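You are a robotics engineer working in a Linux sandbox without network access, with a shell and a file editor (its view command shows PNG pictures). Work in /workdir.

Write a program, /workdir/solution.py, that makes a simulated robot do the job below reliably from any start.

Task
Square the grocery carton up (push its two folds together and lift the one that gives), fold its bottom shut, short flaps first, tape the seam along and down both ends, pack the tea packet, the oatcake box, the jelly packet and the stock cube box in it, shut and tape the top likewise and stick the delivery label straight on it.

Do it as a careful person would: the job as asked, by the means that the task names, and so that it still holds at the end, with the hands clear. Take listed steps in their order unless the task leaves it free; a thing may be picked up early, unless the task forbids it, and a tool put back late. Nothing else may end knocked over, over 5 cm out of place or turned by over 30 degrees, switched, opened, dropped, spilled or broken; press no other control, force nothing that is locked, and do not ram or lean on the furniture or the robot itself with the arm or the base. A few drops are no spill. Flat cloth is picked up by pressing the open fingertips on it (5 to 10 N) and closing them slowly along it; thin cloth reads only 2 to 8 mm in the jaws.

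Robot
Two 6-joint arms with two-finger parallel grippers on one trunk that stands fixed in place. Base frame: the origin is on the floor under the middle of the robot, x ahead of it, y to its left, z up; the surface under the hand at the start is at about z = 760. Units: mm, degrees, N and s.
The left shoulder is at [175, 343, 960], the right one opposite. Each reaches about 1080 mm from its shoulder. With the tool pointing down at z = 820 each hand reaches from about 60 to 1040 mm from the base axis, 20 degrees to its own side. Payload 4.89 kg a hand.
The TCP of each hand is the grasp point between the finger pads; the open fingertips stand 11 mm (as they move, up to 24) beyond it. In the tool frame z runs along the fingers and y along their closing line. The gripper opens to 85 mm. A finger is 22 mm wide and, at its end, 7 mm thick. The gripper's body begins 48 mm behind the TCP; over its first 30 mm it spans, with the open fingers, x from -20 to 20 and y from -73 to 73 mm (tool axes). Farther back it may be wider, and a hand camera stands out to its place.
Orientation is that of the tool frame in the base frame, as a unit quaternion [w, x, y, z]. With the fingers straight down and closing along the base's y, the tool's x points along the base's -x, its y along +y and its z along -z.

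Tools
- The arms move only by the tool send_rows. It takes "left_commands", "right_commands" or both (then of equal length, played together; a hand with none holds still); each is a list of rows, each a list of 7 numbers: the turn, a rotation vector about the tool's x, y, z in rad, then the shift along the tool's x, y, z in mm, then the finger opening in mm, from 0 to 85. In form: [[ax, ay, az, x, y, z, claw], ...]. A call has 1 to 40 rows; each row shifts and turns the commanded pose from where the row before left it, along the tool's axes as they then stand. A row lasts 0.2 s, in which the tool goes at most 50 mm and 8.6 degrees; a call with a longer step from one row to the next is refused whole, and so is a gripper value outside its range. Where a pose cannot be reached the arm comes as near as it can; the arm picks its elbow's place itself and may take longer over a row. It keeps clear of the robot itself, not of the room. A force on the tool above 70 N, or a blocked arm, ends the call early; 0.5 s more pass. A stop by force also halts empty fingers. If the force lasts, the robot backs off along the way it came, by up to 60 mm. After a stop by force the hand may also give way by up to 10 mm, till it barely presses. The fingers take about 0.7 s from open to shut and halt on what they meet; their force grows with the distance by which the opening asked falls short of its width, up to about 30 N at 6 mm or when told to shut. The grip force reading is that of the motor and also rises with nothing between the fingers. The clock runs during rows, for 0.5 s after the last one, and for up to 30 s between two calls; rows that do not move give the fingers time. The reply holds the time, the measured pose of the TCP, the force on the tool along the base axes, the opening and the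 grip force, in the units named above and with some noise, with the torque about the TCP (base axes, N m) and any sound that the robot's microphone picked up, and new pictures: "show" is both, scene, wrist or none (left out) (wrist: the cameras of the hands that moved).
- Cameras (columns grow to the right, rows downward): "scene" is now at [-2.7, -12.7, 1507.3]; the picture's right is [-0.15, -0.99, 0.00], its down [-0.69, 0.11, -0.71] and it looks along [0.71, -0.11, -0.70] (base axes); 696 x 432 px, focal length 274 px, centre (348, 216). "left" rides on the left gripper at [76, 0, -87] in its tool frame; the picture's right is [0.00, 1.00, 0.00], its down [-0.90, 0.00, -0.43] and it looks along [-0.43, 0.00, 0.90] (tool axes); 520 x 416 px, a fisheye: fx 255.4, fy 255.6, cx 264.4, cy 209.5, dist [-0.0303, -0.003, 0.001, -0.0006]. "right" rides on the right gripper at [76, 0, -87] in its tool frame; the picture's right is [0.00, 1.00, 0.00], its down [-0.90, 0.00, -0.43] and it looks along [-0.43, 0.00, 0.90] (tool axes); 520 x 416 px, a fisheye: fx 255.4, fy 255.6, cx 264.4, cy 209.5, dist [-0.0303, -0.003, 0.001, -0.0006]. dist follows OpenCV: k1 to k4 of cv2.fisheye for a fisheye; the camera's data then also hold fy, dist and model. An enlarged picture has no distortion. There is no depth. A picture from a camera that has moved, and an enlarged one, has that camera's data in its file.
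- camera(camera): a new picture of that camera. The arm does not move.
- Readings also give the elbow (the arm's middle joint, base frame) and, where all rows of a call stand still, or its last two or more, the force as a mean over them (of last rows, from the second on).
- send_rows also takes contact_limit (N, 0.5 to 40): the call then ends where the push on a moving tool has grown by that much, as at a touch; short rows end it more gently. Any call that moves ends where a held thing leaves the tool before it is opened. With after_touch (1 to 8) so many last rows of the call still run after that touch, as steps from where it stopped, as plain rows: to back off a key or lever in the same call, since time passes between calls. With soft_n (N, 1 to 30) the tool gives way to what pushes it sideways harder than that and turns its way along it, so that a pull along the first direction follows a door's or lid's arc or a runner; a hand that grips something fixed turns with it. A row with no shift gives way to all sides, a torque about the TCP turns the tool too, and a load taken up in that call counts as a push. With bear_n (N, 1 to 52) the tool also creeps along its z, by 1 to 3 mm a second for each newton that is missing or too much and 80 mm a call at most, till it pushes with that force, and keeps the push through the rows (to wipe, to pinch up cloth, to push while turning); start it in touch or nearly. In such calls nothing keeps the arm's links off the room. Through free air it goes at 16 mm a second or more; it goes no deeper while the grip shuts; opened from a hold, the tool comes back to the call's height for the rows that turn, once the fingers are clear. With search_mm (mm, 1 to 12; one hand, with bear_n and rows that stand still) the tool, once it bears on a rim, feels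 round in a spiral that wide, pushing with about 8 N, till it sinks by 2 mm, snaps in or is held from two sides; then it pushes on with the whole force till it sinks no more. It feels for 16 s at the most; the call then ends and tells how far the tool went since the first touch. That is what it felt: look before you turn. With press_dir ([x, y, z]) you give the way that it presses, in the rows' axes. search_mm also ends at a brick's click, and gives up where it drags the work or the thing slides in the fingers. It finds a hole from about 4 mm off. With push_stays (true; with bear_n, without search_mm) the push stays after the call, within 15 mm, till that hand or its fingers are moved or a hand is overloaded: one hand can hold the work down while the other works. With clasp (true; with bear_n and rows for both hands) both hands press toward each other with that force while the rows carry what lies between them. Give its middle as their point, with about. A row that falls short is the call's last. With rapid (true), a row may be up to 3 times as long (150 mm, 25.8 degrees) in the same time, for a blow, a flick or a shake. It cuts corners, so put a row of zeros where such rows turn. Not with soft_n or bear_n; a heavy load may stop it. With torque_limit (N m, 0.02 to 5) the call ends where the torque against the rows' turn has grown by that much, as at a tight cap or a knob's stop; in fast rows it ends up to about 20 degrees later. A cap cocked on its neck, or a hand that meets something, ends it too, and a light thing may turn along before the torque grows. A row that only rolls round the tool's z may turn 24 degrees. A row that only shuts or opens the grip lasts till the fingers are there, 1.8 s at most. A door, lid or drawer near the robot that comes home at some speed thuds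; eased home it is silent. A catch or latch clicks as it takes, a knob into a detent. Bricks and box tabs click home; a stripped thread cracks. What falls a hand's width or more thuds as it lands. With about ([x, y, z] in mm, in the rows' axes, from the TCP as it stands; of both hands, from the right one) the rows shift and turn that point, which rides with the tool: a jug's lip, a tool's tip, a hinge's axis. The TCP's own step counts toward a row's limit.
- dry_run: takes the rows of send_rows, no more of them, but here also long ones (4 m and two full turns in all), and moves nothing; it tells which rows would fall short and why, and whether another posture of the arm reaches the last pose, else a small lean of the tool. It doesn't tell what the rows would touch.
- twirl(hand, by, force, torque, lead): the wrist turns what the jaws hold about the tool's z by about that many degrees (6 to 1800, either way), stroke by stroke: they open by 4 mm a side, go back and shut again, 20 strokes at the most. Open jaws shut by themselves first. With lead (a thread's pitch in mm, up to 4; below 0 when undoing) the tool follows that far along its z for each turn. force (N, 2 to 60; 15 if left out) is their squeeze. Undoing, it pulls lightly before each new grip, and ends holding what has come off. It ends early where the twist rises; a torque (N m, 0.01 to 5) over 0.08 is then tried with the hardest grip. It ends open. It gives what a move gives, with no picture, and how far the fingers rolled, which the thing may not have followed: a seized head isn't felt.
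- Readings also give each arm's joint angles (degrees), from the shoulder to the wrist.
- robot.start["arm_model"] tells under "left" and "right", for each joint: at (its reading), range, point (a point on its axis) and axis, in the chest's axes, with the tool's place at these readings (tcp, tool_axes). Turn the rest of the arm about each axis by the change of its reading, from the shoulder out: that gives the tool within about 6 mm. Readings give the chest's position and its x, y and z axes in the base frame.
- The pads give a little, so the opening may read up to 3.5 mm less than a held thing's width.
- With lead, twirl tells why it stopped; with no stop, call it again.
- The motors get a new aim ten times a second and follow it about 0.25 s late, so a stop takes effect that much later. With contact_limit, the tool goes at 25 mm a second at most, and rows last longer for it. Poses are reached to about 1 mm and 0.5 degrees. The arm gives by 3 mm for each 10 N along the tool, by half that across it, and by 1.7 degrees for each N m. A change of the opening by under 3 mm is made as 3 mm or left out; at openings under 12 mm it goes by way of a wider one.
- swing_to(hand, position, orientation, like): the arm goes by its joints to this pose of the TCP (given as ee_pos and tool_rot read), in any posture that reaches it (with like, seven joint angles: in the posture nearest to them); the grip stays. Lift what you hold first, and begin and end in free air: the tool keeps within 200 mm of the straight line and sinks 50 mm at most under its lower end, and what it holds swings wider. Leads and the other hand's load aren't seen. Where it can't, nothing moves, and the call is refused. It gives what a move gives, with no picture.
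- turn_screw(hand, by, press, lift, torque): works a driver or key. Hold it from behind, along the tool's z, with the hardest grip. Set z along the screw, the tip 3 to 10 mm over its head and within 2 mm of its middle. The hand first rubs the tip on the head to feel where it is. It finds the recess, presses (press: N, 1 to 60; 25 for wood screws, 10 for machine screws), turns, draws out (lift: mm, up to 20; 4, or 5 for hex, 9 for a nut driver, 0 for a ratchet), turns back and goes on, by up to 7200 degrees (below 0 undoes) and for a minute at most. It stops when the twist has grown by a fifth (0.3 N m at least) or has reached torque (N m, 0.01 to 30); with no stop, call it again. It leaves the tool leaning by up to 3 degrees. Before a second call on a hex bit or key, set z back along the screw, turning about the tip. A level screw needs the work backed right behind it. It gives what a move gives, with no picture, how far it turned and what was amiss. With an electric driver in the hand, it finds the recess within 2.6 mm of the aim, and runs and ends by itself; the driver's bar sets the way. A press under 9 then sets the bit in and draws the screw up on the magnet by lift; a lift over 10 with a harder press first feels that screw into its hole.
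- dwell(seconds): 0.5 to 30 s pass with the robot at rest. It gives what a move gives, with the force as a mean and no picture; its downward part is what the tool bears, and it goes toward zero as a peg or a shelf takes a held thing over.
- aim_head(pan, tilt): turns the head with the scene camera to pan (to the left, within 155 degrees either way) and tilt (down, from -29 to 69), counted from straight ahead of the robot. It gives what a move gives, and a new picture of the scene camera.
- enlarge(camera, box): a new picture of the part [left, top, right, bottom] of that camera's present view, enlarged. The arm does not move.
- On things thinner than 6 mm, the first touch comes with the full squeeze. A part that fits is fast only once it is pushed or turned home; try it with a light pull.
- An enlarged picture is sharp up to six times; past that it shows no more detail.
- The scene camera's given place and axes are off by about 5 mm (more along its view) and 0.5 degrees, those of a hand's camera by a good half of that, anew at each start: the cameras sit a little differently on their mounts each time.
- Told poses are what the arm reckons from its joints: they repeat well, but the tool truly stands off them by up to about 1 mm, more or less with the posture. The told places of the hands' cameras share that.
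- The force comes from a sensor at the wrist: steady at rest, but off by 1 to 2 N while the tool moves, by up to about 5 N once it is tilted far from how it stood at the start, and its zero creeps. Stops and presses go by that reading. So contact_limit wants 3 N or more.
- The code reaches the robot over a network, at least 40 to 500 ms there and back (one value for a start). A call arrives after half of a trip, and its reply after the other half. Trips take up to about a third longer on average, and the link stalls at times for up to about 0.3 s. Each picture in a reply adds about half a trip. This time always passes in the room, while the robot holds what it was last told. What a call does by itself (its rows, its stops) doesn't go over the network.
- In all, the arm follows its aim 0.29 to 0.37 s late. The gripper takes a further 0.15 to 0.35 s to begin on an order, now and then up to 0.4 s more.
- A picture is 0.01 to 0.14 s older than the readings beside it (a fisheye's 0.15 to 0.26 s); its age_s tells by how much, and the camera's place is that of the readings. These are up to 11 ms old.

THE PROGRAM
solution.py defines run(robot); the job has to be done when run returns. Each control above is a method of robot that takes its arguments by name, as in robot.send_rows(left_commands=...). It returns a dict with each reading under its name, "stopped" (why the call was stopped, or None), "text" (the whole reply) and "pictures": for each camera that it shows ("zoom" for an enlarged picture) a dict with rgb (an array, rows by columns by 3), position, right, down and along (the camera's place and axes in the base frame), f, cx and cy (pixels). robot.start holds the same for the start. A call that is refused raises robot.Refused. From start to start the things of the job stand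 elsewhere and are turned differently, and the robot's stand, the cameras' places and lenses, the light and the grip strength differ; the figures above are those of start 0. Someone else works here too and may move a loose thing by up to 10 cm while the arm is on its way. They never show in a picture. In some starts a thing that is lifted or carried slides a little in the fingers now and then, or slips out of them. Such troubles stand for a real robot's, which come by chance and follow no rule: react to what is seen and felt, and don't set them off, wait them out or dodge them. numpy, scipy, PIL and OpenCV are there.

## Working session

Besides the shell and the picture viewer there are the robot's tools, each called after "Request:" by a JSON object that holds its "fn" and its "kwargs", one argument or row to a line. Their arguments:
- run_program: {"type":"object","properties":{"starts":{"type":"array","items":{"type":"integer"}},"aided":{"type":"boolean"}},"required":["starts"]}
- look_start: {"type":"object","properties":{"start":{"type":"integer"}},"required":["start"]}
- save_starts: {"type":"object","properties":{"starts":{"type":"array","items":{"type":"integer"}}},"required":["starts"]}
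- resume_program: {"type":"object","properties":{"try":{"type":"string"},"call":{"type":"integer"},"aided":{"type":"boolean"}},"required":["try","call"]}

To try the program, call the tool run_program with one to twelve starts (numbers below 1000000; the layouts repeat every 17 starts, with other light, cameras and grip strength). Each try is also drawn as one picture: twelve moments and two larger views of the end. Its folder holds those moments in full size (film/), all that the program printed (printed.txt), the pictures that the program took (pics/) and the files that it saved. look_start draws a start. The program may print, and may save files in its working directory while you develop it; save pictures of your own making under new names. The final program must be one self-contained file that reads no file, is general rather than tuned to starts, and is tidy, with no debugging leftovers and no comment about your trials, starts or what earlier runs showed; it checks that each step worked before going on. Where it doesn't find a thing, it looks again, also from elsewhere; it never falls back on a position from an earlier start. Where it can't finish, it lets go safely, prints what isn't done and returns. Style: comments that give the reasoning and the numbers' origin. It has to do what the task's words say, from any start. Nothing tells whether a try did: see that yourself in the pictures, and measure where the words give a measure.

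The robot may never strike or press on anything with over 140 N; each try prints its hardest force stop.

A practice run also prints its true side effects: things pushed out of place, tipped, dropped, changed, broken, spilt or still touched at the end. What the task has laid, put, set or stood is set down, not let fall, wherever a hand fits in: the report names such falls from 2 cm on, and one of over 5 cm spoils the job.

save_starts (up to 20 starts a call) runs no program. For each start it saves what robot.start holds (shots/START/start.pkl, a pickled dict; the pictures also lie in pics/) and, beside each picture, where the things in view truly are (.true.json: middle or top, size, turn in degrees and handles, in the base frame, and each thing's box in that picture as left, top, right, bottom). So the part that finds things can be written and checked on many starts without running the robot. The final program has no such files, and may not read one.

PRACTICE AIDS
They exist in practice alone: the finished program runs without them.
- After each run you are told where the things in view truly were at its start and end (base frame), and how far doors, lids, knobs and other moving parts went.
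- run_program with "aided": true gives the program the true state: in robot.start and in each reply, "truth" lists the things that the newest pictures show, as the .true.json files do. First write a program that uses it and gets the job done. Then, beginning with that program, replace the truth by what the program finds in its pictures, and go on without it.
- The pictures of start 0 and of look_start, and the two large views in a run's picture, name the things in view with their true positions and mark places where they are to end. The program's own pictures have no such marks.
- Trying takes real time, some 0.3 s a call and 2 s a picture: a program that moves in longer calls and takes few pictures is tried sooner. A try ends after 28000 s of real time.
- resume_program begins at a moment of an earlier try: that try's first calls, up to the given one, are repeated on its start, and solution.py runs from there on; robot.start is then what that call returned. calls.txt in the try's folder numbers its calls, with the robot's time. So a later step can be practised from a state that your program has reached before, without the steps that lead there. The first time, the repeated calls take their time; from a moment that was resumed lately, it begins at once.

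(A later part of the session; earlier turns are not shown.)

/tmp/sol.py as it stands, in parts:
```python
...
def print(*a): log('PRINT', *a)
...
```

Request:
{"fn": "run_program", "kwargs": {
  "starts": [20401,20402,20407,20412,20414,34006,34008,34009,170003,170010,510013,850016]
}}

```text
start 20401: the program ran to its end; ended at 1445 s after 518 calls; force stops 0; side effects: none; picture: runs/065_start20401/film.png
truly, at the start (base frame, mm): tea packet middle [644.0, 321.0, 784.0], turned -89.0 degrees; grocery carton inside top [698.0, 72.0, 848.0], turned -91.0 degrees; oatcake box middle [723.0, 319.0, 784.0], turned -93.0 degrees; jelly packet middle [802.0, 317.0, 778.0], turned -90.0 degrees; stock cube box middle [881.0, 315.0, 777.0], turned -94.0 degrees; delivery label middle [796.0, -515.0, 835.0], turned -86.0 degrees; grocery carton back bottom flap middle [646.0, -97.0, 772.0], turned to 0.0 degrees (shut 90.0, open 0.0); grocery carton back wall middle [740.0, -98.0, 772.0], turned to 178.0 degrees (shut 90.0, open 0.0); grocery carton back top flap middle [834.0, -99.0, 772.0], turned to 0.0 degrees (shut 90.0, open 0.0); red tape gun middle [758.0, -327.0, 789.0], turned -1.0 degrees; grocery carton front bottom flap middle [648.0, 73.0, 762.0], turned to 0.0 degrees (shut 90.0, open 0.0); grocery carton left bottom flap middle [653.0, 108.0, 769.0], turned to 0.0 degrees (shut 90.0, open 0.0); grocery carton left wall middle [743.0, 107.0, 769.0], turned to 2.0 degrees (shut 90.0, open 0.0); grocery carton left top flap middle [833.0, 106.0, 769.0], turned to 0.0 degrees (shut 90.0, open 0.0); grocery tray middle [762.0, 318.0, 766.0], turned -91.0 degrees; grocery box leaflet middle [1011.0, -19.0, 893.0], turned -91.0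 degrees
truly, at the end (base frame, mm): grocery carton middle [780.0, 4.0, 812.0], turned -61.0 degrees; delivery label middle [666.0, -63.0, 865.0], turned 31.0 degrees; red tape gun middle [759.0, -326.0, 789.0], turned 3.0 degrees; grocery tray middle [762.0, 318.0, 766.0], turned -91.0 degrees; label feeder middle [822.0, -513.0, 797.0], turned -86.0 degrees; grocery carton right top flap middle [743.0, -110.0, 859.0], turned to 89.9 degrees (shut 90.0, open 0.0); grocery carton back top flap middle [668.0, -64.0, 863.0], turned to 90.1 degrees (shut 90.0, open 0.0); grocery carton back wall middle [631.0, -85.0, 812.0], turned to 91.4 degrees (shut 90.0, open 0.0); grocery carton right wall middle [765.0, -147.0, 812.0], turned to 88.6 degrees (shut 90.0, open 0.0)
truly, parts that move: grocery carton back bottom flap turns from 90 (shut) to 0 (open) degrees: 0 at the start, 0 to 90.3 on the way, 90 at the end; grocery carton back wall turns from 90 (shut) to 0 (open) degrees: 178 at the start, 45 to 178 on the way, 91.4 at the end; grocery carton back top flap turns from 90 (shut) to 0 (open) degrees: 0 at the start, 0 to 90.3 on the way, 90.1 at the end; grocery carton front bottom flap turns from 90 (shut) to 0 (open) degrees: 0 at the start, 0 to 90.3 on the way, 90 at the end; grocery carton left bottom flap turns from 90 (shut) to 0 (open) degrees: 0 at the start, -0.5 to 97 on the way, 89.7 at the end; grocery carton left wall turns from 90 (shut) to 0 (open) degrees: 2 at the start, 2 to 135 on the way, 88.6 at the end; grocery carton left top flap turns from 90 (shut) to 0 (open) degrees: 0 at the start, 0 to 95.9 on the way, 89.9 at the end; grocery carton front top flap turns from 90 (shut) to 0 (open) degrees: 0 at the start, 0 to 90.3 on the way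, 90.2 at the end
The carton is packed, taped and labelled.

start 20402: the program ran to its end; ended at 1547 s after 516 calls; force stops 0; side effects: none; picture: runs/065_start20402/film.png
truly, at the start (base frame, mm): grocery carton middle [748.0, 61.0, 762.0], turned -99.0 degrees; tea packet middle [637.0, 320.0, 784.0], turned -89.0 degrees; grocery carton inside top [704.0, 68.0, 848.0], turned -99.0 degrees; oatcake box middle [716.0, 319.0, 784.0], turned -93.0 degrees; jelly packet middle [795.0, 318.0, 778.0], turned -90.0 degrees; stock cube box middle [874.0, 317.0, 777.0], turned -94.0 degrees; delivery label middle [794.0, -493.0, 835.0], turned -94.0 degrees; grocery tray middle [755.0, 318.0, 766.0], turned -91.0 degrees; grocery carton back bottom flap middle [628.0, -92.0, 772.0], turned to 0.0 degrees (shut 90.0, open 0.0); grocery carton right bottom flap middle [626.0, -127.0, 765.0], turned to -0.0 degrees (shut 90.0, open 0.0); grocery carton back wall middle [720.0, -107.0, 772.0], turned to 178.0 degrees (shut 90.0, open 0.0); grocery carton front bottom flap middle [655.0, 76.0, 762.0], turned to 0.0 degrees (shut 90.0, open 0.0); grocery carton left bottom flap middle [665.0, 110.0, 769.0], turned to 0.0 degrees (shut 90.0, open 0.0); grocery carton left wall middle [753.0, 95.0, 769.0], turned to 2.0 degrees (shut 90.0, open 0.0); grocery carton back top flap middle [813.0, -122.0, 772.0], turned to 0.0 degrees (shut 90.0, open 0.0); red tape gun middle [758.0, -327.0, 789.0], turned -1.0 degrees
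truly, at the end (base frame, mm): grocery carton middle [778.0, 2.0, 812.0], turned -60.0 degrees; delivery label middle [664.0, -64.0, 865.0], turned 30.0 degrees; red tape gun middle [757.0, -324.0, 789.0], turned 3.0 degrees; grocery tray middle [755.0, 318.0, 766.0], turned -91.0 degrees; label feeder middle [820.0, -495.0, 797.0], turned -94.0 degrees; grocery carton right top flap middle [741.0, -111.0, 859.0], turned to 89.9 degrees (shut 90.0, open 0.0); grocery carton back top flap middle [666.0, -65.0, 863.0], turned to 90.1 degrees (shut 90.0, open 0.0); grocery carton back wall middle [628.0, -86.0, 812.0], turned to 91.1 degrees (shut 90.0, open 0.0); grocery carton right wall middle [763.0, -148.0, 812.0], turned to 88.9 degrees (shut 90.0, open 0.0)
truly, parts that move: grocery carton back bottom flap turns from 90 (shut) to 0 (open) degrees: 0 at the start, -0.3 to 90.3 on the way, 90 at the end; grocery carton right bottom flap turns from 90 (shut) to 0 (open) degrees: -0 at the start, -0.6 to 96.1 on the way, 89.7 at the end; grocery carton back wall turns from 90 (shut) to 0 (open) degrees: 178 at the start, 45 to 178 on the way, 91.1 at the end; grocery carton front bottom flap turns from 90 (shut) to 0 (open) degrees: 0 at the start, 0 to 90.3 on the way, 90 at the end; grocery carton left bottom flap turns from 90 (shut) to 0 (open) degrees: 0 at the start, -0.5 to 95.5 on the way, 89.7 at the end; grocery carton left wall turns from 90 (shut) to 0 (open) degrees: 2 at the start, 2 to 135 on the way, 88.9 at the end; grocery carton back top flap turns from 90 (shut) to 0 (open) degrees: 0 at the start, 0 to 90.3 on the way, 90.1 at the end; grocery carton left top flap turns from 90 (shut) to 0 (open) degrees: 0 at the start, 0 to 95.2 on the way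, 89.9 at the end
The carton is packed, taped and labelled.

start 20407: the program ran to its end; ended at 1478 s after 523 calls; force stops 0; side effects: none; picture: runs/065_start20407/film.png
truly, at the start (base frame, mm): tea packet middle [707.0, 249.0, 784.0], turned -89.0 degrees; grocery carton inside top [760.0, -19.0, 848.0], turned -100.0 degrees; oatcake box middle [786.0, 248.0, 784.0], turned -93.0 degrees; jelly packet middle [865.0, 247.0, 778.0], turned -90.0 degrees; stock cube box middle [944.0, 246.0, 777.0], turned -94.0 degrees; delivery label middle [846.0, -570.0, 835.0], turned -90.0 degrees; grocery carton back bottom flap middle [683.0, -178.0, 772.0], turned to 0.0 degrees (shut 90.0, open 0.0); grocery tray middle [826.0, 247.0, 766.0], turned -91.0 degrees; grocery carton back wall middle [776.0, -194.0, 772.0], turned to 178.0 degrees (shut 90.0, open 0.0); grocery carton front bottom flap middle [712.0, -11.0, 762.0], turned to 0.0 degrees (shut 90.0, open 0.0); grocery carton left bottom flap middle [722.0, 23.0, 769.0], turned to 0.0 degrees (shut 90.0, open 0.0); grocery carton left wall middle [810.0, 8.0, 769.0], turned to 2.0 degrees (shut 90.0, open 0.0)
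truly, at the end (base frame, mm): grocery carton middle [817.0, 3.0, 812.0], turned -60.0 degrees; delivery label middle [703.0, -65.0, 865.0], turned 30.0 degrees; red tape gun middle [830.0, -398.0, 789.0], turned -1.0 degrees; grocery carton back top flap middle [705.0, -64.0, 863.0], turned to 90.1 degrees (shut 90.0, open 0.0); grocery carton right top flap middle [780.0, -110.0, 859.0], turned to 90.0 degrees (shut 90.0, open 0.0); grocery carton back wall middle [668.0, -85.0, 812.0], turned to 91.2 degrees (shut 90.0, open 0.0)
truly, parts that move: grocery carton back bottom flap turns from 90 (shut) to 0 (open) degrees: 0 at the start, -0.3 to 90.3 on the way, 90 at the end; grocery carton back wall turns from 90 (shut) to 0 (open) degrees: 178 at the start, 45 to 178 on the way, 91.2 at the end; grocery carton front bottom flap turns from 90 (shut) to 0 (open) degrees: 0 at the start, 0 to 90.3 on the way, 90 at the end; grocery carton left bottom flap turns from 90 (shut) to 0 (open) degrees: 0 at the start, -1.1 to 96.1 on the way, 89.7 at the end; grocery carton left wall turns from 90 (shut) to 0 (open) degrees: 2 at the start, 2 to 135 on the way, 88.8 at the end; grocery carton left top flap turns from 90 (shut) to 0 (open) degrees: 0 at the start, 0 to 96.7 on the way, 89.9 at the end; grocery carton front top flap turns from 90 (shut) to 0 (open) degrees: 0 at the start, 0 to 90.3 on the way, 90.2 at the end; grocery carton back top flap turns from 90 (shut) to 0 (open) degrees: 0 at the start, 0 to 90.3 on the way, 90.1 at the end
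The carton is packed, taped and labelled.

start 20412: the program ran to its end; ended at 1501 s after 517 calls; force stops 0; side effects: none; picture: runs/065_start20412/film.png
truly, at the start (base frame, mm): grocery carton middle [742.0, 1.0, 762.0], turned -91.0 degrees; tea packet middle [637.0, 249.0, 784.0], turned -89.0 degrees; grocery carton inside top [698.0, 2.0, 848.0], turned -91.0 degrees; oatcake box middle [716.0, 248.0, 784.0], turned -93.0 degrees; jelly packet middle [795.0, 247.0, 778.0], turned -90.0 degrees; stock cube box middle [874.0, 246.0, 777.0], turned -94.0 degrees; delivery label middle [709.0, -581.0, 835.0], turned -89.0 degrees; grocery tray middle [755.0, 247.0, 766.0], turned -91.0 degrees; grocery carton back bottom flap middle [646.0, -168.0, 772.0], turned to 0.0 degrees (shut 90.0, open 0.0); grocery carton left bottom flap middle [653.0, 37.0, 769.0], turned to 0.0 degrees (shut 90.0, open 0.0); grocery carton back wall middle [740.0, -169.0, 772.0], turned to 178.0 degrees (shut 90.0, open 0.0); grocery carton front bottom flap middle [648.0, 2.0, 762.0], turned to 0.0 degrees (shut 90.0, open 0.0); grocery carton left wall middle [743.0, 36.0, 769.0], turned to 2.0 degrees (shut 90.0, open 0.0); grocery carton left top flap middle [833.0, 35.0, 769.0], turned to 0.0 degrees (shut 90.0, open 0.0); grocery carton back top flap middle [834.0, -170.0, 772.0], turned to 0.0 degrees (shut 90.0, open 0.0); grocery carton front top flap middle [836.0, 0.0, 762.0], turned to 0.0 degrees (shut 90.0, open 0.0)
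truly, at the end (base frame, mm): grocery carton middle [770.0, 3.0, 812.0], turned -61.0 degrees; delivery label middle [656.0, -63.0, 865.0], turned 29.0 degrees; red tape gun middle [760.0, -402.0, 789.0], turned -1.0 degrees; label feeder middle [735.0, -580.0, 797.0], turned -89.0 degrees; grocery carton right top flap middle [733.0, -110.0, 859.0], turned to 90.0 degrees (shut 90.0, open 0.0); grocery tray middle [755.0, 247.0, 766.0], turned -91.0 degrees; grocery carton back top flap middle [658.0, -64.0, 863.0], turned to 90.1 degrees (shut 90.0, open 0.0); grocery carton right wall middle [755.0, -147.0, 812.0], turned to 88.6 degrees (shut 90.0, open 0.0); grocery carton back wall middle [620.0, -85.0, 812.0], turned to 91.4 degrees (shut 90.0, open 0.0); grocery carton left wall middle [636.0, 66.0, 812.0], turned to 88.6 degrees (shut 90.0, open 0.0)
truly, parts that move: grocery carton back bottom flap turns from 90 (shut) to 0 (open) degrees: 0 at the start, 0 to 90.3 on the way, 90 at the end; grocery carton left bottom flap turns from 90 (shut) to 0 (open) degrees: 0 at the start, -0.2 to 96.6 on the way, 89.7 at the end; grocery carton back wall turns from 90 (shut) to 0 (open) degrees: 178 at the start, 45 to 178 on the way, 91.4 at the end; grocery carton front bottom flap turns from 90 (shut) to 0 (open) degrees: 0 at the start, 0 to 90.3 on the way, 90 at the end; grocery carton left wall turns from 90 (shut) to 0 (open) degrees: 2 at the start, 2 to 135 on the way, 88.6 at the end; grocery carton left top flap turns from 90 (shut) to 0 (open) degrees: 0 at the start, 0 to 96 on the way, 90 at the end; grocery carton back top flap turns from 90 (shut) to 0 (open) degrees: 0 at the start, 0 to 90.3 on the way, 90.1 at the end; grocery carton front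 top flap turns from 90 (shut) to 0 (open) degrees: 0 at the start, 0 to 90.3 on the way, 90.3 at the end
The carton is packed, taped and labelled.

start 20414: the program ran to its end; ended at 1308 s after 431 calls; force stops 0; side effects: none; picture: runs/065_start20414/film.png
truly, at the start (base frame, mm): grocery carton middle [742.0, 72.0, 762.0], turned -91.0 degrees; tea packet middle [637.0, 320.0, 784.0], turned -89.0 degrees; grocery carton inside top [698.0, 72.0, 848.0], turned -91.0 degrees; oatcake box middle [716.0, 319.0, 784.0], turned -93.0 degrees; jelly packet middle [795.0, 318.0, 778.0], turned -90.0 degrees; stock cube box middle [874.0, 317.0, 777.0], turned -94.0 degrees; delivery label middle [719.0, -476.0, 835.0], turned -91.0 degrees; grocery carton back bottom flap middle [646.0, -97.0, 772.0], turned to 0.0 degrees (shut 90.0, open 0.0); grocery tray middle [755.0, 318.0, 766.0], turned -91.0 degrees; grocery carton back wall middle [740.0, -98.0, 772.0], turned to 178.0 degrees (shut 90.0, open 0.0); grocery carton left bottom flap middle [653.0, 108.0, 769.0], turned to 0.0 degrees (shut 90.0, open 0.0); grocery carton front bottom flap middle [648.0, 73.0, 762.0], turned to 0.0 degrees (shut 90.0, open 0.0); grocery carton left wall middle [743.0, 107.0, 769.0], turned to 2.0 degrees (shut 90.0, open 0.0); red tape gun middle [758.0, -327.0, 789.0], turned -1.0 degrees; grocery carton back top flap middle [834.0, -99.0, 772.0], turned to 0.0 degrees (shut 90.0, open 0.0)
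truly, at the end (base frame, mm): grocery carton middle [773.0, 4.0, 812.0], turned -60.0 degrees; oatcake box middle [675.0, -2.0, 827.0], turned 120.0 degrees; jelly packet middle [729.0, -95.0, 781.0], turned -60.0 degrees; stock cube box middle [730.0, -95.0, 808.0], turned -60.0 degrees; delivery label middle [719.0, -477.0, 835.0], turned -91.0 degrees; label feeder middle [745.0, -477.0, 797.0], turned -91.0 degrees; red tape gun middle [748.0, -345.0, 789.0], turned 5.0 degrees; grocery tray middle [755.0, 318.0, 766.0], turned -91.0 degrees; grocery carton back top flap middle [653.0, -68.0, 890.0], turned to 52.2 degrees (shut 90.0, open 0.0); grocery carton right top flap middle [736.0, -110.0, 860.0], turned to 88.3 degrees (shut 90.0, open 0.0); grocery carton back wall middle [623.0, -85.0, 812.0], turned to 91.2 degrees (shut 90.0, open 0.0); grocery carton right wall middle [758.0, -147.0, 812.0], turned to 88.8 degrees (shut 90.0, open 0.0); grocery carton left wall middle [638.0, 65.0, 812.0], turned to 88.8 degrees (shut 90.0, open 0.0)
truly, parts that move: grocery carton back bottom flap turns from 90 (shut) to 0 (open) degrees: 0 at the start, 0 to 90.3 on the way, 90 at the end; grocery carton back wall turns from 90 (shut) to 0 (open) degrees: 178 at the start, 45 to 178 on the way, 91.2 at the end; grocery carton left bottom flap turns from 90 (shut) to 0 (open) degrees: 0 at the start, -0.1 to 96.9 on the way, 89.7 at the end; grocery carton front bottom flap turns from 90 (shut) to 0 (open) degrees: 0 at the start, 0 to 90.3 on the way, 90 at the end; grocery carton left wall turns from 90 (shut) to 0 (open) degrees: 2 at the start, 2 to 135 on the way, 88.8 at the end; grocery carton back top flap turns from 90 (shut) to 0 (open) degrees: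 0 at the start, 0 to 90.1 on the way, 52.2 at the end; grocery carton left top flap turns from 90 (shut) to 0 (open) degrees: 0 at the start, 0 to 96.3 on the way, 87.9 at the end; grocery carton front top flap turns from 90 (shut) to 0 (open) degrees: 0 at the start, 0 to 90.1 on the way, 44.8 at the end
Trouble: the tape gun slipped out of the fingers
Trouble: the fingers met the tape gun
Trouble: the fingers met the tape gun
Trouble: the fingers met the tape gun
Not done: tape the top, stick the label on, put the tape gun back

start 34006: the program ran to its end; ended at 1620 s after 513 calls; force stops 0; side effects: none; picture: runs/065_start34006/film.png
truly, at the start (base frame, mm): grocery carton middle [742.0, 72.0, 762.0], turned -91.0 degrees; tea packet middle [651.0, 322.0, 784.0], turned -91.0 degrees; grocery carton inside top [698.0, 72.0, 848.0], turned -91.0 degrees; oatcake box middle [730.0, 318.0, 784.0], turned -95.0 degrees; jelly packet middle [809.0, 315.0, 778.0], turned -92.0 degrees; stock cube box middle [888.0, 311.0, 777.0], turned -96.0 degrees; delivery label middle [718.0, -482.0, 835.0], turned -85.0 degrees; grocery tray middle [770.0, 317.0, 766.0], turned -93.0 degrees; grocery carton left bottom flap middle [653.0, 108.0, 769.0], turned to 0.0 degrees (shut 90.0, open 0.0); grocery carton front bottom flap middle [648.0, 73.0, 762.0], turned to 0.0 degrees (shut 90.0, open 0.0); grocery carton left wall middle [743.0, 107.0, 769.0], turned to 2.0 degrees (shut 90.0, open 0.0); grocery carton back bottom flap middle [646.0, -97.0, 772.0], turned to 0.0 degrees (shut 90.0, open 0.0); grocery carton back wall middle [740.0, -98.0, 772.0], turned to 178.0 degrees (shut 90.0, open 0.0); grocery carton left top flap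 middle [833.0, 106.0, 769.0], turned to 0.0 degrees (shut 90.0, open 0.0); grocery carton front top flap middle [836.0, 71.0, 762.0], turned to 0.0 degrees (shut 90.0, open 0.0); red tape gun middle [758.0, -327.0, 789.0], turned -1.0 degrees
truly, at the end (base frame, mm): grocery carton middle [785.0, 1.0, 812.0], turned -61.0 degrees; delivery label middle [671.0, -65.0, 865.0], turned 31.0 degrees; label feeder middle [743.0, -480.0, 797.0], turned -85.0 degrees; red tape gun middle [758.0, -326.0, 789.0], turned 3.0 degrees; grocery tray middle [770.0, 317.0, 766.0], turned -93.0 degrees; grocery carton right top flap middle [748.0, -112.0, 859.0], turned to 89.9 degrees (shut 90.0, open 0.0); grocery carton back top flap middle [673.0, -66.0, 863.0], turned to 90.1 degrees (shut 90.0, open 0.0); grocery carton back wall middle [635.0, -87.0, 812.0], turned to 91.3 degrees (shut 90.0, open 0.0); grocery carton right wall middle [770.0, -149.0, 812.0], turned to 88.7 degrees (shut 90.0, open 0.0)
truly, parts that move: grocery carton left bottom flap turns from 90 (shut) to 0 (open) degrees: 0 at the start, -0.3 to 96.9 on the way, 89.7 at the end; grocery carton front bottom flap turns from 90 (shut) to 0 (open) degrees: 0 at the start, 0 to 90.3 on the way, 90 at the end; grocery carton left wall turns from 90 (shut) to 0 (open) degrees: 2 at the start, 2 to 135 on the way, 88.7 at the end; grocery carton back bottom flap turns from 90 (shut) to 0 (open) degrees: 0 at the start, 0 to 90.3 on the way, 90 at the end; grocery carton back wall turns from 90 (shut) to 0 (open) degrees: 178 at the start, 45 to 178 on the way, 91.3 at the end; grocery carton left top flap turns from 90 (shut) to 0 (open) degrees: 0 at the start, 0 to 95.1 on the way, 89.9 at the end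; grocery carton front top flap turns from 90 (shut) to 0 (open) degrees: 0 at the start, -0.1 to 90.3 on the way, 90.2 at the end; grocery carton back top flap turns from 90 (shut) to 0 (open) degrees: 0 at the start, -0.1 to 90.3 on the way, 90.1 at the end
The carton is packed, taped and labelled.

start 34008: the program ran to its end; ended at 1494 s after 515 calls; force stops 0; side effects: none; picture: runs/065_start34008/film.png
truly, at the start (base frame, mm): tea packet middle [707.0, 249.0, 784.0], turned -89.0 degrees; grocery carton inside top [768.0, 2.0, 848.0], turned -91.0 degrees; oatcake box middle [786.0, 248.0, 784.0], turned -93.0 degrees; jelly packet middle [865.0, 247.0, 778.0], turned -90.0 degrees; stock cube box middle [944.0, 246.0, 777.0], turned -94.0 degrees; grocery carton back bottom flap middle [717.0, -168.0, 772.0], turned to 0.0 degrees (shut 90.0, open 0.0); grocery carton right bottom flap middle [720.0, -203.0, 765.0], turned to -0.0 degrees (shut 90.0, open 0.0); grocery tray middle [826.0, 247.0, 766.0], turned -91.0 degrees; grocery carton front bottom flap middle [719.0, 2.0, 762.0], turned to 0.0 degrees (shut 90.0, open 0.0); grocery carton back wall middle [811.0, -169.0, 772.0], turned to 178.0 degrees (shut 90.0, open 0.0); grocery carton left bottom flap middle [723.0, 37.0, 769.0], turned to 0.0 degrees (shut 90.0, open 0.0); grocery carton left wall middle [813.0, 36.0, 769.0], turned to 2.0 degrees (shut 90.0, open 0.0)
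truly, at the end (base frame, mm): grocery carton middle [818.0, 2.0, 812.0], turned -61.0 degrees; delivery label middle [704.0, -66.0, 865.0], turned 30.0 degrees; red tape gun middle [830.0, -400.0, 789.0], turned -2.0 degrees; grocery carton back top flap middle [706.0, -65.0, 863.0], turned to 90.1 degrees (shut 90.0, open 0.0); grocery carton right top flap middle [781.0, -111.0, 859.0], turned to 89.9 degrees (shut 90.0, open 0.0); grocery carton back wall middle [669.0, -86.0, 812.0], turned to 91.4 degrees (shut 90.0, open 0.0)
truly, parts that move: grocery carton back bottom flap turns from 90 (shut) to 0 (open) degrees: 0 at the start, -0.2 to 90.3 on the way, 90 at the end; grocery carton right bottom flap turns from 90 (shut) to 0 (open) degrees: -0 at the start, -0.5 to 95.2 on the way, 89.7 at the end; grocery carton front bottom flap turns from 90 (shut) to 0 (open) degrees: 0 at the start, 0 to 90.3 on the way, 90 at the end; grocery carton back wall turns from 90 (shut) to 0 (open) degrees: 178 at the start, 45 to 178 on the way, 91.4 at the end; grocery carton left bottom flap turns from 90 (shut) to 0 (open) degrees: 0 at the start, 0 to 95.8 on the way, 89.7 at the end; grocery carton left wall turns from 90 (shut) to 0 (open) degrees: 2 at the start, 2 to 135 on the way, 88.6 at the end; grocery carton left top flap turns from 90 (shut) to 0 (open) degrees: 0 at the start, 0 to 96.8 on the way, 89.9 at the end; grocery carton front top flap turns from 90 (shut) to 0 (open) degrees: 0 at the start, 0 to 90.3 on the way, 90.2 at the end
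The carton is packed, taped and labelled.

start 34009: the program ran to its end; ended at 1552 s after 531 calls; force stops 0; side effects: none; picture: runs/065_start34009/film.png
truly, at the start (base frame, mm): tea packet middle [719.0, 247.0, 784.0], turned -91.0 degrees; grocery carton inside top [759.0, -14.0, 848.0], turned -97.0 degrees; oatcake box middle [798.0, 243.0, 784.0], turned -95.0 degrees; jelly packet middle [877.0, 239.0, 778.0], turned -92.0 degrees; stock cube box middle [955.0, 235.0, 777.0], turned -96.0 degrees; delivery label middle [811.0, -553.0, 835.0], turned -96.0 degrees; grocery carton back bottom flap middle [689.0, -176.0, 772.0], turned to 0.0 degrees (shut 90.0, open 0.0); grocery carton back wall middle [782.0, -188.0, 772.0], turned to 178.0 degrees (shut 90.0, open 0.0); grocery carton back top flap middle [876.0, -199.0, 772.0], turned to 0.0 degrees (shut 90.0, open 0.0); red tape gun middle [828.0, -397.0, 789.0], turned -1.0 degrees; grocery carton front bottom flap middle [711.0, -7.0, 762.0], turned to 0.0 degrees (shut 90.0, open 0.0); grocery carton left bottom flap middle [719.0, 27.0, 769.0], turned to 0.0 degrees (shut 90.0, open 0.0); grocery carton left wall middle [808.0, 16.0, 769.0], turned to 2.0 degrees (shut 90.0, open 0.0); grocery carton front top flap middle [897.0, -31.0, 762.0], turned to 0.0 degrees (shut 90.0, open 0.0); label feeder middle [837.0, -556.0, 797.0], turned -96.0 degrees; grocery carton left top flap middle [897.0, 5.0, 769.0], turned to 0.0 degrees (shut 90.0, open 0.0)
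truly, at the end (base frame, mm): grocery carton middle [816.0, 1.0, 812.0], turned -61.0 degrees; delivery label middle [703.0, -68.0, 865.0], turned 31.0 degrees; red tape gun middle [830.0, -399.0, 789.0], turned -2.0 degrees; grocery carton back top flap middle [704.0, -66.0, 863.0], turned to 90.1 degrees (shut 90.0, open 0.0); grocery carton right top flap middle [779.0, -112.0, 859.0], turned to 89.9 degrees (shut 90.0, open 0.0); grocery carton back wall middle [666.0, -88.0, 812.0], turned to 91.3 degrees (shut 90.0, open 0.0); label feeder middle [837.0, -556.0, 797.0], turned -96.0 degrees
truly, parts that move: grocery carton back bottom flap turns from 90 (shut) to 0 (open) degrees: 0 at the start, -0.5 to 90.3 on the way, 90 at the end; grocery carton back wall turns from 90 (shut) to 0 (open) degrees: 178 at the start, 45 to 178 on the way, 91.3 at the end; grocery carton back top flap turns from 90 (shut) to 0 (open) degrees: 0 at the start, -0.1 to 90.3 on the way, 90.1 at the end; grocery carton front bottom flap turns from 90 (shut) to 0 (open) degrees: 0 at the start, 0 to 90.3 on the way, 90 at the end; grocery carton left bottom flap turns from 90 (shut) to 0 (open) degrees: 0 at the start, -0.4 to 96.7 on the way, 89.7 at the end; grocery carton left wall turns from 90 (shut) to 0 (open) degrees: 2 at the start, 2 to 135 on the way, 88.7 at the end; grocery carton front top flap turns from 90 (shut) to 0 (open) degrees: 0 at the start, 0 to 90.3 on the way, 90.2 at the end; grocery carton left top flap turns from 90 (shut) to 0 (open) degrees: 0 at the start, 0 to 96.5 on the way, 89.9 at the end
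The carton is packed, taped and labelled.

start 170003: the program ran to its end; ended at 1418 s after 504 calls; force stops 0; side effects: none; picture: runs/065_start170003/film.png
truly, at the start (base frame, mm): tea packet middle [637.0, 320.0, 784.0], turned -89.0 degrees; grocery carton inside top [698.0, 73.0, 848.0], turned -91.0 degrees; oatcake box middle [716.0, 319.0, 784.0], turned -93.0 degrees; jelly packet middle [795.0, 318.0, 778.0], turned -90.0 degrees; stock cube box middle [874.0, 317.0, 777.0], turned -94.0 degrees; delivery label middle [739.0, -523.0, 835.0], turned -89.0 degrees; grocery carton back bottom flap middle [646.0, -97.0, 772.0], turned to 0.0 degrees (shut 90.0, open 0.0); grocery carton back wall middle [740.0, -98.0, 772.0], turned to 178.0 degrees (shut 90.0, open 0.0); grocery tray middle [755.0, 318.0, 766.0], turned -91.0 degrees; grocery carton front bottom flap middle [648.0, 73.0, 762.0], turned to 0.0 degrees (shut 90.0, open 0.0); grocery carton left bottom flap middle [653.0, 108.0, 769.0], turned to 0.0 degrees (shut 90.0, open 0.0); grocery carton left wall middle [743.0, 107.0, 769.0], turned to 2.0 degrees (shut 90.0, open 0.0); grocery carton back top flap middle [834.0, -99.0, 772.0], turned to 0.0 degrees (shut 90.0, open 0.0); red tape gun middle [758.0, -326.0, 789.0], turned -1.0 degrees
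truly, at the end (base frame, mm): grocery carton middle [772.0, 4.0, 812.0], turned -60.0 degrees; delivery label middle [658.0, -63.0, 865.0], turned 30.0 degrees; label feeder middle [765.0, -522.0, 797.0], turned -89.0 degrees; red tape gun middle [758.0, -325.0, 789.0], turned 3.0 degrees; grocery tray middle [755.0, 318.0, 766.0], turned -91.0 degrees; grocery carton right top flap middle [736.0, -109.0, 859.0], turned to 90.0 degrees (shut 90.0, open 0.0); grocery carton back top flap middle [661.0, -64.0, 863.0], turned to 90.1 degrees (shut 90.0, open 0.0); grocery carton back wall middle [623.0, -85.0, 812.0], turned to 91.4 degrees (shut 90.0, open 0.0); grocery carton right wall middle [758.0, -146.0, 812.0], turned to 88.6 degrees (shut 90.0, open 0.0); grocery carton left wall middle [637.0, 65.0, 812.0], turned to 88.6 degrees (shut 90.0, open 0.0)
truly, parts that move: grocery carton back bottom flap turns from 90 (shut) to 0 (open) degrees: 0 at the start, -0.4 to 90.3 on the way, 90 at the end; grocery carton back wall turns from 90 (shut) to 0 (open) degrees: 178 at the start, 45 to 178 on the way, 91.4 at the end; grocery carton front bottom flap turns from 90 (shut) to 0 (open) degrees: 0 at the start, 0 to 90.3 on the way, 90 at the end; grocery carton left bottom flap turns from 90 (shut) to 0 (open) degrees: 0 at the start, -0.4 to 96.2 on the way, 89.7 at the end; grocery carton left wall turns from 90 (shut) to 0 (open) degrees: 2 at the start, 2 to 135 on the way, 88.6 at the end; grocery carton back top flap turns from 90 (shut) to 0 (open) degrees: 0 at the start, 0 to 90.3 on the way, 90.1 at the end; grocery carton left top flap turns from 90 (shut) to 0 (open) degrees: 0 at the start, 0 to 95.5 on the way, 90 at the end; grocery carton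 front top flap turns from 90 (shut) to 0 (open) degrees: 0 at the start, -0.1 to 90.3 on the way, 90.2 at the end
The carton is packed, taped and labelled.

start 170010: the program ran to its end; ended at 1494 s after 524 calls; force stops 0; side effects: none; picture: runs/065_start170010/film.png
truly, at the start (base frame, mm): tea packet middle [637.0, 320.0, 784.0], turned -89.0 degrees; grocery carton inside top [703.0, 94.0, 848.0], turned -99.0 degrees; oatcake box middle [716.0, 319.0, 784.0], turned -93.0 degrees; jelly packet middle [795.0, 318.0, 778.0], turned -90.0 degrees; stock cube box middle [874.0, 317.0, 777.0], turned -94.0 degrees; delivery label middle [709.0, -488.0, 835.0], turned -90.0 degrees; grocery carton back bottom flap middle [628.0, -66.0, 772.0], turned to 0.0 degrees (shut 90.0, open 0.0); grocery carton back wall middle [720.0, -80.0, 772.0], turned to 178.0 degrees (shut 90.0, open 0.0); grocery carton back top flap middle [813.0, -95.0, 772.0], turned to 0.0 degrees (shut 90.0, open 0.0); red tape gun middle [758.0, -327.0, 789.0], turned -1.0 degrees; grocery carton front bottom flap middle [654.0, 102.0, 762.0], turned to 0.0 degrees (shut 90.0, open 0.0); grocery tray middle [755.0, 318.0, 766.0], turned -91.0 degrees; grocery carton left bottom flap middle [663.0, 136.0, 769.0], turned to 0.0 degrees (shut 90.0, open 0.0); grocery carton left wall middle [752.0, 122.0, 769.0], turned to 2.0 degrees (shut 90.0, open 0.0); grocery carton front top flap middle [839.0, 73.0, 762.0], turned to 0.0 degrees (shut 90.0, open 0.0); grocery carton left top flap middle [841.0, 108.0, 769.0], turned to 0.0 degrees (shut 90.0, open 0.0)
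truly, at the end (base frame, mm): grocery carton middle [773.0, 3.0, 812.0], turned -60.0 degrees; delivery label middle [660.0, -67.0, 865.0], turned 30.0 degrees; label feeder middle [735.0, -488.0, 797.0], turned -90.0 degrees; red tape gun middle [757.0, -326.0, 789.0], turned 3.0 degrees; grocery tray middle [755.0, 318.0, 766.0], turned -91.0 degrees; grocery carton right top flap middle [737.0, -111.0, 859.0], turned to 89.9 degrees (shut 90.0, open 0.0); grocery carton back top flap middle [662.0, -65.0, 863.0], turned to 90.1 degrees (shut 90.0, open 0.0); grocery carton back wall middle [624.0, -87.0, 812.0], turned to 91.3 degrees (shut 90.0, open 0.0); grocery carton right wall middle [759.0, -148.0, 812.0], turned to 88.7 degrees (shut 90.0, open 0.0); grocery carton left wall middle [638.0, 64.0, 812.0], turned to 88.7 degrees (shut 90.0, open 0.0)
truly, parts that move: grocery carton back bottom flap turns from 90 (shut) to 0 (open) degrees: 0 at the start, -0.2 to 90.3 on the way, 90 at the end; grocery carton back wall turns from 90 (shut) to 0 (open) degrees: 178 at the start, 45 to 178 on the way, 91.3 at the end; grocery carton back top flap turns from 90 (shut) to 0 (open) degrees: 0 at the start, 0 to 90.3 on the way, 90.1 at the end; grocery carton front bottom flap turns from 90 (shut) to 0 (open) degrees: 0 at the start, 0 to 90.3 on the way, 90 at the end; grocery carton left bottom flap turns from 90 (shut) to 0 (open) degrees: 0 at the start, -0.1 to 96.2 on the way, 89.7 at the end; grocery carton left wall turns from 90 (shut) to 0 (open) degrees: 2 at the start, 2 to 135 on the way, 88.7 at the end; grocery carton front top flap turns from 90 (shut) to 0 (open) degrees: 0 at the start, 0 to 90.3 on the way, 90.2 at the end; grocery carton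 left top flap turns from 90 (shut) to 0 (open) degrees: 0 at the start, 0 to 95.8 on the way, 89.9 at the end
The carton is packed, taped and labelled.

start 510013: the program ran to its end; ended at 1872 s after 574 calls; force stops 0; side effects: none; picture: runs/065_start510013/film.png
truly, at the start (base frame, mm): tea packet middle [652.0, 318.0, 784.0], turned -89.0 degrees; grocery carton inside top [701.0, 62.0, 848.0], turned -101.0 degrees; oatcake box middle [731.0, 317.0, 784.0], turned -93.0 degrees; jelly packet middle [810.0, 316.0, 778.0], turned -90.0 degrees; stock cube box middle [889.0, 315.0, 777.0], turned -94.0 degrees; delivery label middle [716.0, -494.0, 835.0], turned -89.0 degrees; grocery tray middle [771.0, 316.0, 766.0], turned -91.0 degrees; grocery carton back bottom flap middle [621.0, -96.0, 772.0], turned to 0.0 degrees (shut 90.0, open 0.0); grocery carton left bottom flap middle [663.0, 105.0, 769.0], turned to 0.0 degrees (shut 90.0, open 0.0); grocery carton back wall middle [713.0, -114.0, 772.0], turned to 178.0 degrees (shut 90.0, open 0.0); grocery carton front bottom flap middle [653.0, 71.0, 762.0], turned to 0.0 degrees (shut 90.0, open 0.0); red tape gun middle [758.0, -327.0, 789.0], turned -1.0 degrees; grocery carton left wall middle [752.0, 88.0, 769.0], turned to 2.0 degrees (shut 90.0, open 0.0); grocery carton back top flap middle [805.0, -132.0, 772.0], turned to 0.0 degrees (shut 90.0, open 0.0); grocery carton left top flap middle [840.0, 70.0, 769.0], turned to 0.0 degrees (shut 90.0, open 0.0); label feeder middle [742.0, -493.0, 797.0], turned -89.0 degrees
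truly, at the end (base frame, mm): grocery carton middle [786.0, 3.0, 812.0], turned -60.0 degrees; delivery label middle [671.0, -63.0, 865.0], turned 31.0 degrees; label feeder middle [742.0, -493.0, 797.0], turned -89.0 degrees; red tape gun middle [759.0, -327.0, 789.0], turned 3.0 degrees; grocery tray middle [771.0, 316.0, 766.0], turned -91.0 degrees; grocery carton right top flap middle [751.0, -109.0, 859.0], turned to 89.9 degrees (shut 90.0, open 0.0); grocery carton back top flap middle [674.0, -63.0, 863.0], turned to 90.1 degrees (shut 90.0, open 0.0); grocery carton back wall middle [636.0, -85.0, 812.0], turned to 90.1 degrees (shut 90.0, open 0.0); grocery carton right wall middle [773.0, -146.0, 812.0], turned to 89.9 degrees (shut 90.0, open 0.0); grocery carton left wall middle [649.0, 64.0, 812.0], turned to 89.9 degrees (shut 90.0, open 0.0)
truly, parts that move: grocery carton back bottom flap turns from 90 (shut) to 0 (open) degrees: 0 at the start, -0.2 to 90.3 on the way, 90 at the end; grocery carton left bottom flap turns from 90 (shut) to 0 (open) degrees: 0 at the start, -0.2 to 96.1 on the way, 89.7 at the end; grocery carton back wall turns from 90 (shut) to 0 (open) degrees: 178 at the start, 45 to 178 on the way, 90.1 at the end; grocery carton front bottom flap turns from 90 (shut) to 0 (open) degrees: 0 at the start, 0 to 90.3 on the way, 90 at the end; grocery carton left wall turns from 90 (shut) to 0 (open) degrees: 2 at the start, 2 to 135 on the way, 89.9 at the end; grocery carton back top flap turns from 90 (shut) to 0 (open) degrees: 0 at the start, 0 to 90.3 on the way, 90.1 at the end; grocery carton left top flap turns from 90 (shut) to 0 (open) degrees: 0 at the start, 0 to 96.5 on the way, 89.9 at the end; grocery carton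 front top flap turns from 90 (shut) to 0 (open) degrees: 0 at the start, -0.2 to 90.3 on the way, 90.2 at the end
Trouble: the tape gun slipped out of the fingers
The carton is packed, taped and labelled.

start 850016: the program ran to its end; ended at 1616 s after 507 calls; force stops 0; side effects: none; picture: runs/065_start850016/film.png
truly, at the start (base frame, mm): tea packet middle [637.0, 320.0, 784.0], turned -89.0 degrees; grocery carton inside top [698.0, 72.0, 848.0], turned -91.0 degrees; oatcake box middle [716.0, 319.0, 784.0], turned -93.0 degrees; jelly packet middle [795.0, 318.0, 778.0], turned -90.0 degrees; stock cube box middle [874.0, 317.0, 777.0], turned -94.0 degrees; delivery label middle [719.0, -476.0, 835.0], turned -91.0 degrees; grocery carton back bottom flap middle [646.0, -97.0, 772.0], turned to 0.0 degrees (shut 90.0, open 0.0); grocery carton back wall middle [740.0, -98.0, 772.0], turned to 178.0 degrees (shut 90.0, open 0.0); grocery tray middle [755.0, 318.0, 766.0], turned -91.0 degrees; red tape gun middle [758.0, -327.0, 789.0], turned -1.0 degrees; grocery carton front bottom flap middle [648.0, 73.0, 762.0], turned to 0.0 degrees (shut 90.0, open 0.0)
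truly, at the end (base frame, mm): grocery carton middle [771.0, 3.0, 812.0], turned -61.0 degrees; delivery label middle [657.0, -65.0, 865.0], turned 30.0 degrees; label feeder middle [745.0, -477.0, 797.0], turned -91.0 degrees; red tape gun middle [756.0, -323.0, 789.0], turned 3.0 degrees; grocery tray middle [755.0, 318.0, 766.0], turned -91.0 degrees; grocery carton right top flap middle [734.0, -110.0, 859.0], turned to 89.9 degrees (shut 90.0, open 0.0); grocery carton back top flap middle [659.0, -64.0, 863.0], turned to 90.1 degrees (shut 90.0, open 0.0); grocery carton right wall middle [756.0, -148.0, 812.0], turned to 88.8 degrees (shut 90.0, open 0.0); grocery carton back wall middle [621.0, -85.0, 812.0], turned to 91.2 degrees (shut 90.0, open 0.0); grocery carton left wall middle [636.0, 65.0, 812.0], turned to 88.8 degrees (shut 90.0, open 0.0)
truly, parts that move: grocery carton back bottom flap turns from 90 (shut) to 0 (open) degrees: 0 at the start, -0.5 to 90.3 on the way, 90 at the end; grocery carton back wall turns from 90 (shut) to 0 (open) degrees: 178 at the start, 45 to 178 on the way, 91.2 at the end; grocery carton front bottom flap turns from 90 (shut) to 0 (open) degrees: 0 at the start, 0 to 90.3 on the way, 90 at the end; grocery carton left wall turns from 90 (shut) to 0 (open) degrees: 2 at the start, 2 to 135 on the way, 88.8 at the end; grocery carton left bottom flap turns from 90 (shut) to 0 (open) degrees: 0 at the start, -0.1 to 96.7 on the way, 89.7 at the end; grocery carton left top flap turns from 90 (shut) to 0 (open) degrees: 0 at the start, 0 to 96.3 on the way, 89.9 at the end; grocery carton front top flap turns from 90 (shut) to 0 (open) degrees: 0 at the start, 0 to 90.3 on the way, 90.2 at the end; grocery carton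 back top flap turns from 90 (shut) to 0 (open) degrees: 0 at the start, 0 to 90.3 on the way, 90.1 at the end
The carton is packed, taped and labelled.
```

```bash
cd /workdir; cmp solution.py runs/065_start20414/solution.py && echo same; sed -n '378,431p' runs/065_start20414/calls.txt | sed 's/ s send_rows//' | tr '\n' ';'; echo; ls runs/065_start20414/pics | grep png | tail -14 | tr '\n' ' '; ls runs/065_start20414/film
```

```text
same
378 1146.8;379 1148.8;380 1149.8;381 1150.0 s camera;382 1151.8;383 1153.3;384 1155.5;385 1157.5;386 1164.1;387 1169.1;388 1170.2;389 1170.3 s camera;390 1179.9;391 1184.2;392 1185.2;393 1185.4 s camera;394 1188.4;395 1189.4;396 1189.5 s camera;397 1195.4;398 1197.8;399 1199.8;400 1201.8;401 1209.2;402 1214.2;403 1215.2;404 1215.4 s camera;405 1224.0;406 1228.2;407 1229.2;408 1229.4 s camera;409 1235.1;410 1237.4;411 1239.3;412 1241.3;413 1248.8;414 1253.8;415 1254.8;416 1255.1 s camera;417 1264.3;418 1268.5;419 1269.5;420 1269.7 s camera;421 1275.5;422 1277.6;423 1279.6;424 1281.6;425 1289.0;426 1294.1;427 1295.1;428 1295.3 s camera;429 1299.8;430 1301.7;431 1307.5;
382_left.png 394_left.png 421_left.png 424_left.png 428_right.png 433_right.png 441_left.png 446_right.png 449_right.png 457_left.png 461_right.png 470_left.png 474_right.png 482_left.png 00_0s.png
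01_44s.png
02_90s.png
03_123s.png
04_199s.png
05_295s.png
06_418s.png
07_584s.png
08_812s.png
09_956s.png
10_1116s.png
11_1308s.png
```

View /workdir/runs/065_start20414/film.png

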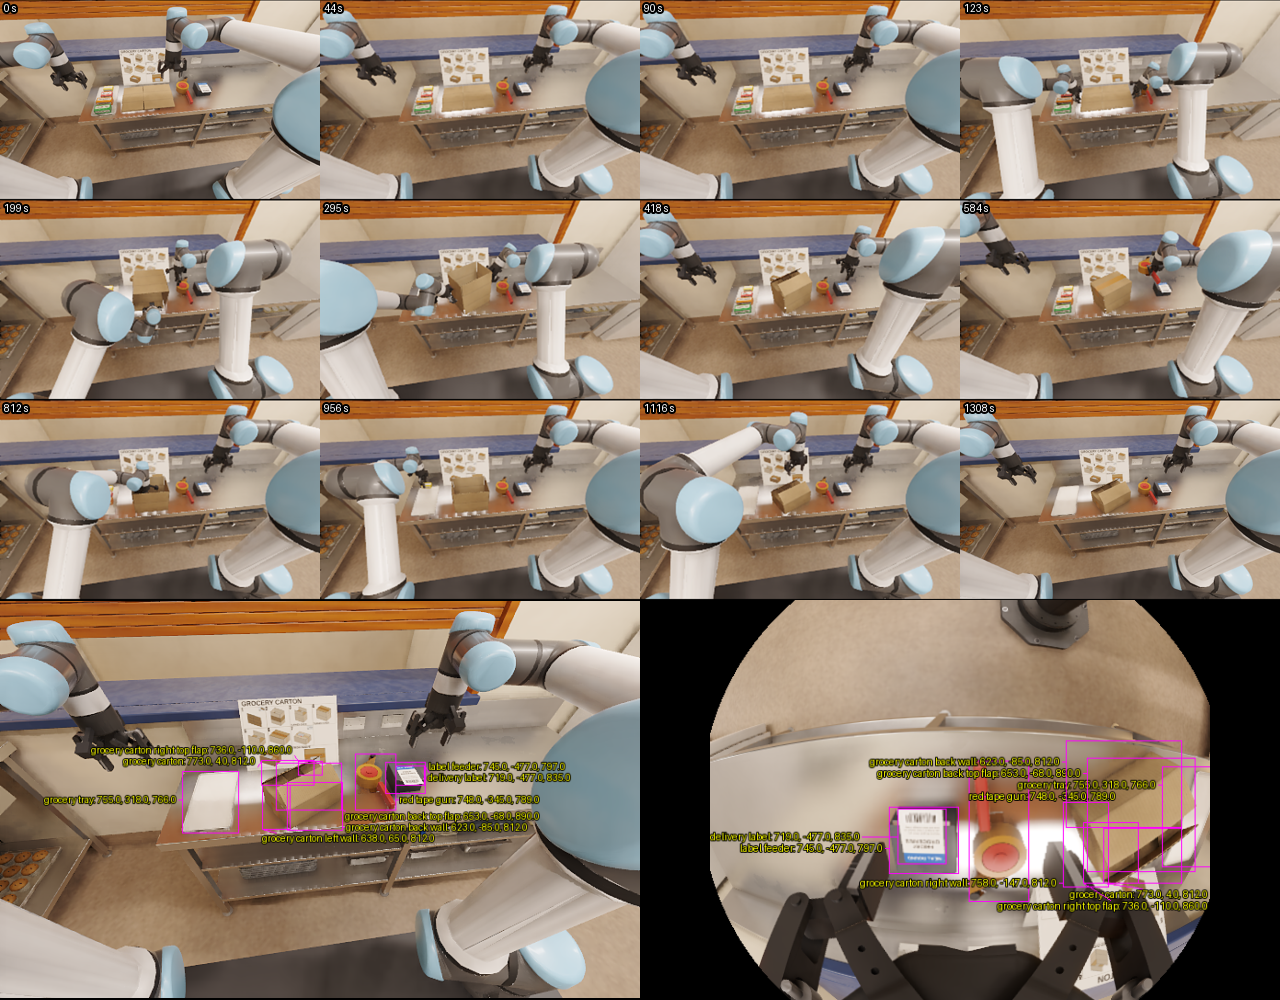

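```bash
cd /workdir; python3 - <<'E'
import glob
def L(r): return [(int(l.split()[0]),float(l.split()[1]),l.split()[3]) for l in open(f'runs/{r}/calls.txt') if l[0].isdigit()]
for r in ('065_start510013','065_start850016'):
    c=L(r); print(r); print(' '.join('%d:%s'%(n,'CAM' if k=='camera' else '%.0f'%(t-c[i-1][1])) for i,(n,t,k) in enumerate(c) if 130<n<290 or 375<n<480))
E
cd dev; python3 fake.py 14 16 10 6 2>&1 | grep -i "feeder\|calls"
```

```text
065_start510013
131:CAM 132:9 133:4 134:1 135:CAM 136:6 137:3 138:2 139:1 140:CAM 141:2 142:3 143:8 144:2 145:2 146:5 147:6 148:1 149:CAM 150:5 151:1 152:CAM 153:10 154:5 155:1 156:CAM 157:10 158:1 159:CAM 160:13 161:1 162:1 163:CAM 164:6 165:6 166:1 167:3 168:4 169:8 170:7 171:3 172:2 173:2 174:6 175:1 176:CAM 177:6 178:6 179:3 180:2 181:5 182:2 183:2 184:5 185:4 186:1 187:CAM 188:10 189:4 190:1 191:CAM 192:6 193:3 194:2 195:1 196:CAM 197:2 198:3 199:8 200:5 201:2 202:4 203:2 204:1 205:CAM 206:2 207:2 208:2 209:2 210:2 211:2 212:2 213:2 214:2 215:2 216:2 217:2 218:2 219:2 220:2 221:2 222:2 223:9 224:1 225:2 226:2 227:2 228:2 229:4 230:4 231:2 232:2 233:4 234:5 235:5 236:4 237:4 238:2 239:2 240:2 241:2 242:2 243:7 244:2 245:2 246:2 247:2 248:2 249:2 250:2 251:2 252:2 253:2 254:2 255:4 256:2 257:4 258:6 259:7 260:1 261:CAM 262:3 263:4 264:2 265:2 266:8 267:5 268:1 269:CAM 270:7 271:1 272:CAM 273:8 274:6 275:1 276:CAM 277:8 278:5 279:1 280:CAM 281:8 282:6 283:3 284:2 285:4 286:2 287:2 288:5 289:4 376:4 377:1 378:CAM 379:7 380:1 381:CAM 382:4 383:3 384:3 385:2 386:7 387:9 388:2 389:3 390:5 391:1 392:CAM 393:4 394:1 395:CAM 396:11 397:6 398:3 399:2 400:3 401:2 402:2 403:5 404:4 405:1 406:CAM 407:7 408:7 409:3 410:2 411:4 412:7 413:2 414:5 415:2 416:2 417:4 418:2 419:3 420:8 421:3 422:2 423:3 424:5 425:8 426:3 427:2 428:4 429:7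 430:1 431:CAM 432:6 433:1 434:CAM 435:10 436:4 437:1 438:CAM 439:6 440:3 441:2 442:1 443:CAM 444:2 445:3 446:8 447:4 448:2 449:4 450:2 451:1 452:CAM 453:2 454:2 455:2 456:2 457:2 458:2 459:2 460:2 461:2 462:2 463:2 464:2 465:2 466:2 467:2 468:2 469:2 470:8 471:1 472:2 473:2 474:2 475:2 476:4 477:4 478:2 479:2
065_start850016
131:1 132:CAM 133:6 134:3 135:2 136:1 137:CAM 138:2 139:3 140:8 141:4 142:2 143:4 144:2 145:1 146:CAM 147:2 148:2 149:2 150:2 151:2 152:2 153:2 154:2 155:2 156:2 157:2 158:2 159:2 160:9 161:1 162:2 163:2 164:2 165:4 166:4 167:2 168:2 169:3 170:5 171:5 172:4 173:4 174:2 175:2 176:2 177:2 178:2 179:7 180:2 181:2 182:2 183:2 184:2 185:2 186:2 187:2 188:2 189:5 190:3 191:4 192:6 193:7 194:1 195:CAM 196:3 197:4 198:2 199:2 200:8 201:5 202:1 203:CAM 204:7 205:1 206:CAM 207:8 208:6 209:1 210:CAM 211:7 212:5 213:1 214:CAM 215:7 216:6 217:3 218:2 219:4 220:2 221:2 222:5 223:4 224:1 225:CAM 226:8 227:7 228:3 229:2 230:2 231:5 232:2 233:2 234:2 235:5 236:4 237:1 238:CAM 239:4 240:1 241:CAM 242:9 243:7 244:3 245:2 246:2 247:5 248:2 249:2 250:3 251:5 252:4 253:1 254:CAM 255:5 256:1 257:CAM 258:6 259:1 260:CAM 261:4 262:3 263:2 264:2 265:8 266:9 267:2 268:2 269:3 270:9 271:1 272:1 273:CAM 274:4 275:1 276:CAM 277:6 278:1 279:CAM 280:4 281:3 282:2 283:2 284:8 285:8 286:3 287:2 288:9 289:1 376:1 377:CAM 378:2 379:3 380:8 381:4 382:2 383:4 384:2 385:1 386:CAM 387:2 388:2 389:2 390:2 391:2 392:2 393:2 394:2 395:2 396:2 397:2 398:2 399:2 400:2 401:2 402:8 403:1 404:2 405:2 406:2 407:4 408:4 409:2 410:2 411:4 412:5 413:5 414:4 415:5 416:2 417:2 418:2 419:2 420:2 421:7 422:2 423:2 424:2 425:2 426:2 427:2 428:2 429:2 430:2 431:2 432:4 433:3 434:4 435:6 436:7 437:1 438:CAM 439:3 440:4 441:2 442:2 443:8 444:5 445:1 446:CAM 447:7 448:1 449:CAM 450:8 451:6 452:1 453:CAM 454:8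 455:5 456:1 457:CAM 458:8 459:4 460:1 461:CAM 462:9 463:3 464:2 465:4 466:3 467:9 468:4 469:5 470:1 471:CAM 472:5 473:3 474:5 475:3 476:2 477:2 478:2 479:2
14 calls 388 rows 4831 work (695.5, -40.0, 30.0 deg)
16 calls 388 rows 4831 work (695.5, -40.0, 30.0 deg)
10 calls 395 rows 4948 work (695.5, -40.0, 30.0 deg)
6 calls 388 rows 4836 work (709.5, -40.0, 30.0 deg)
take_gun:1276<tape:1369                    right feeder            8 knuckle [14, 16]
grip:290<put_back:928                      right feeder            6 knuckle [14, 16]
```

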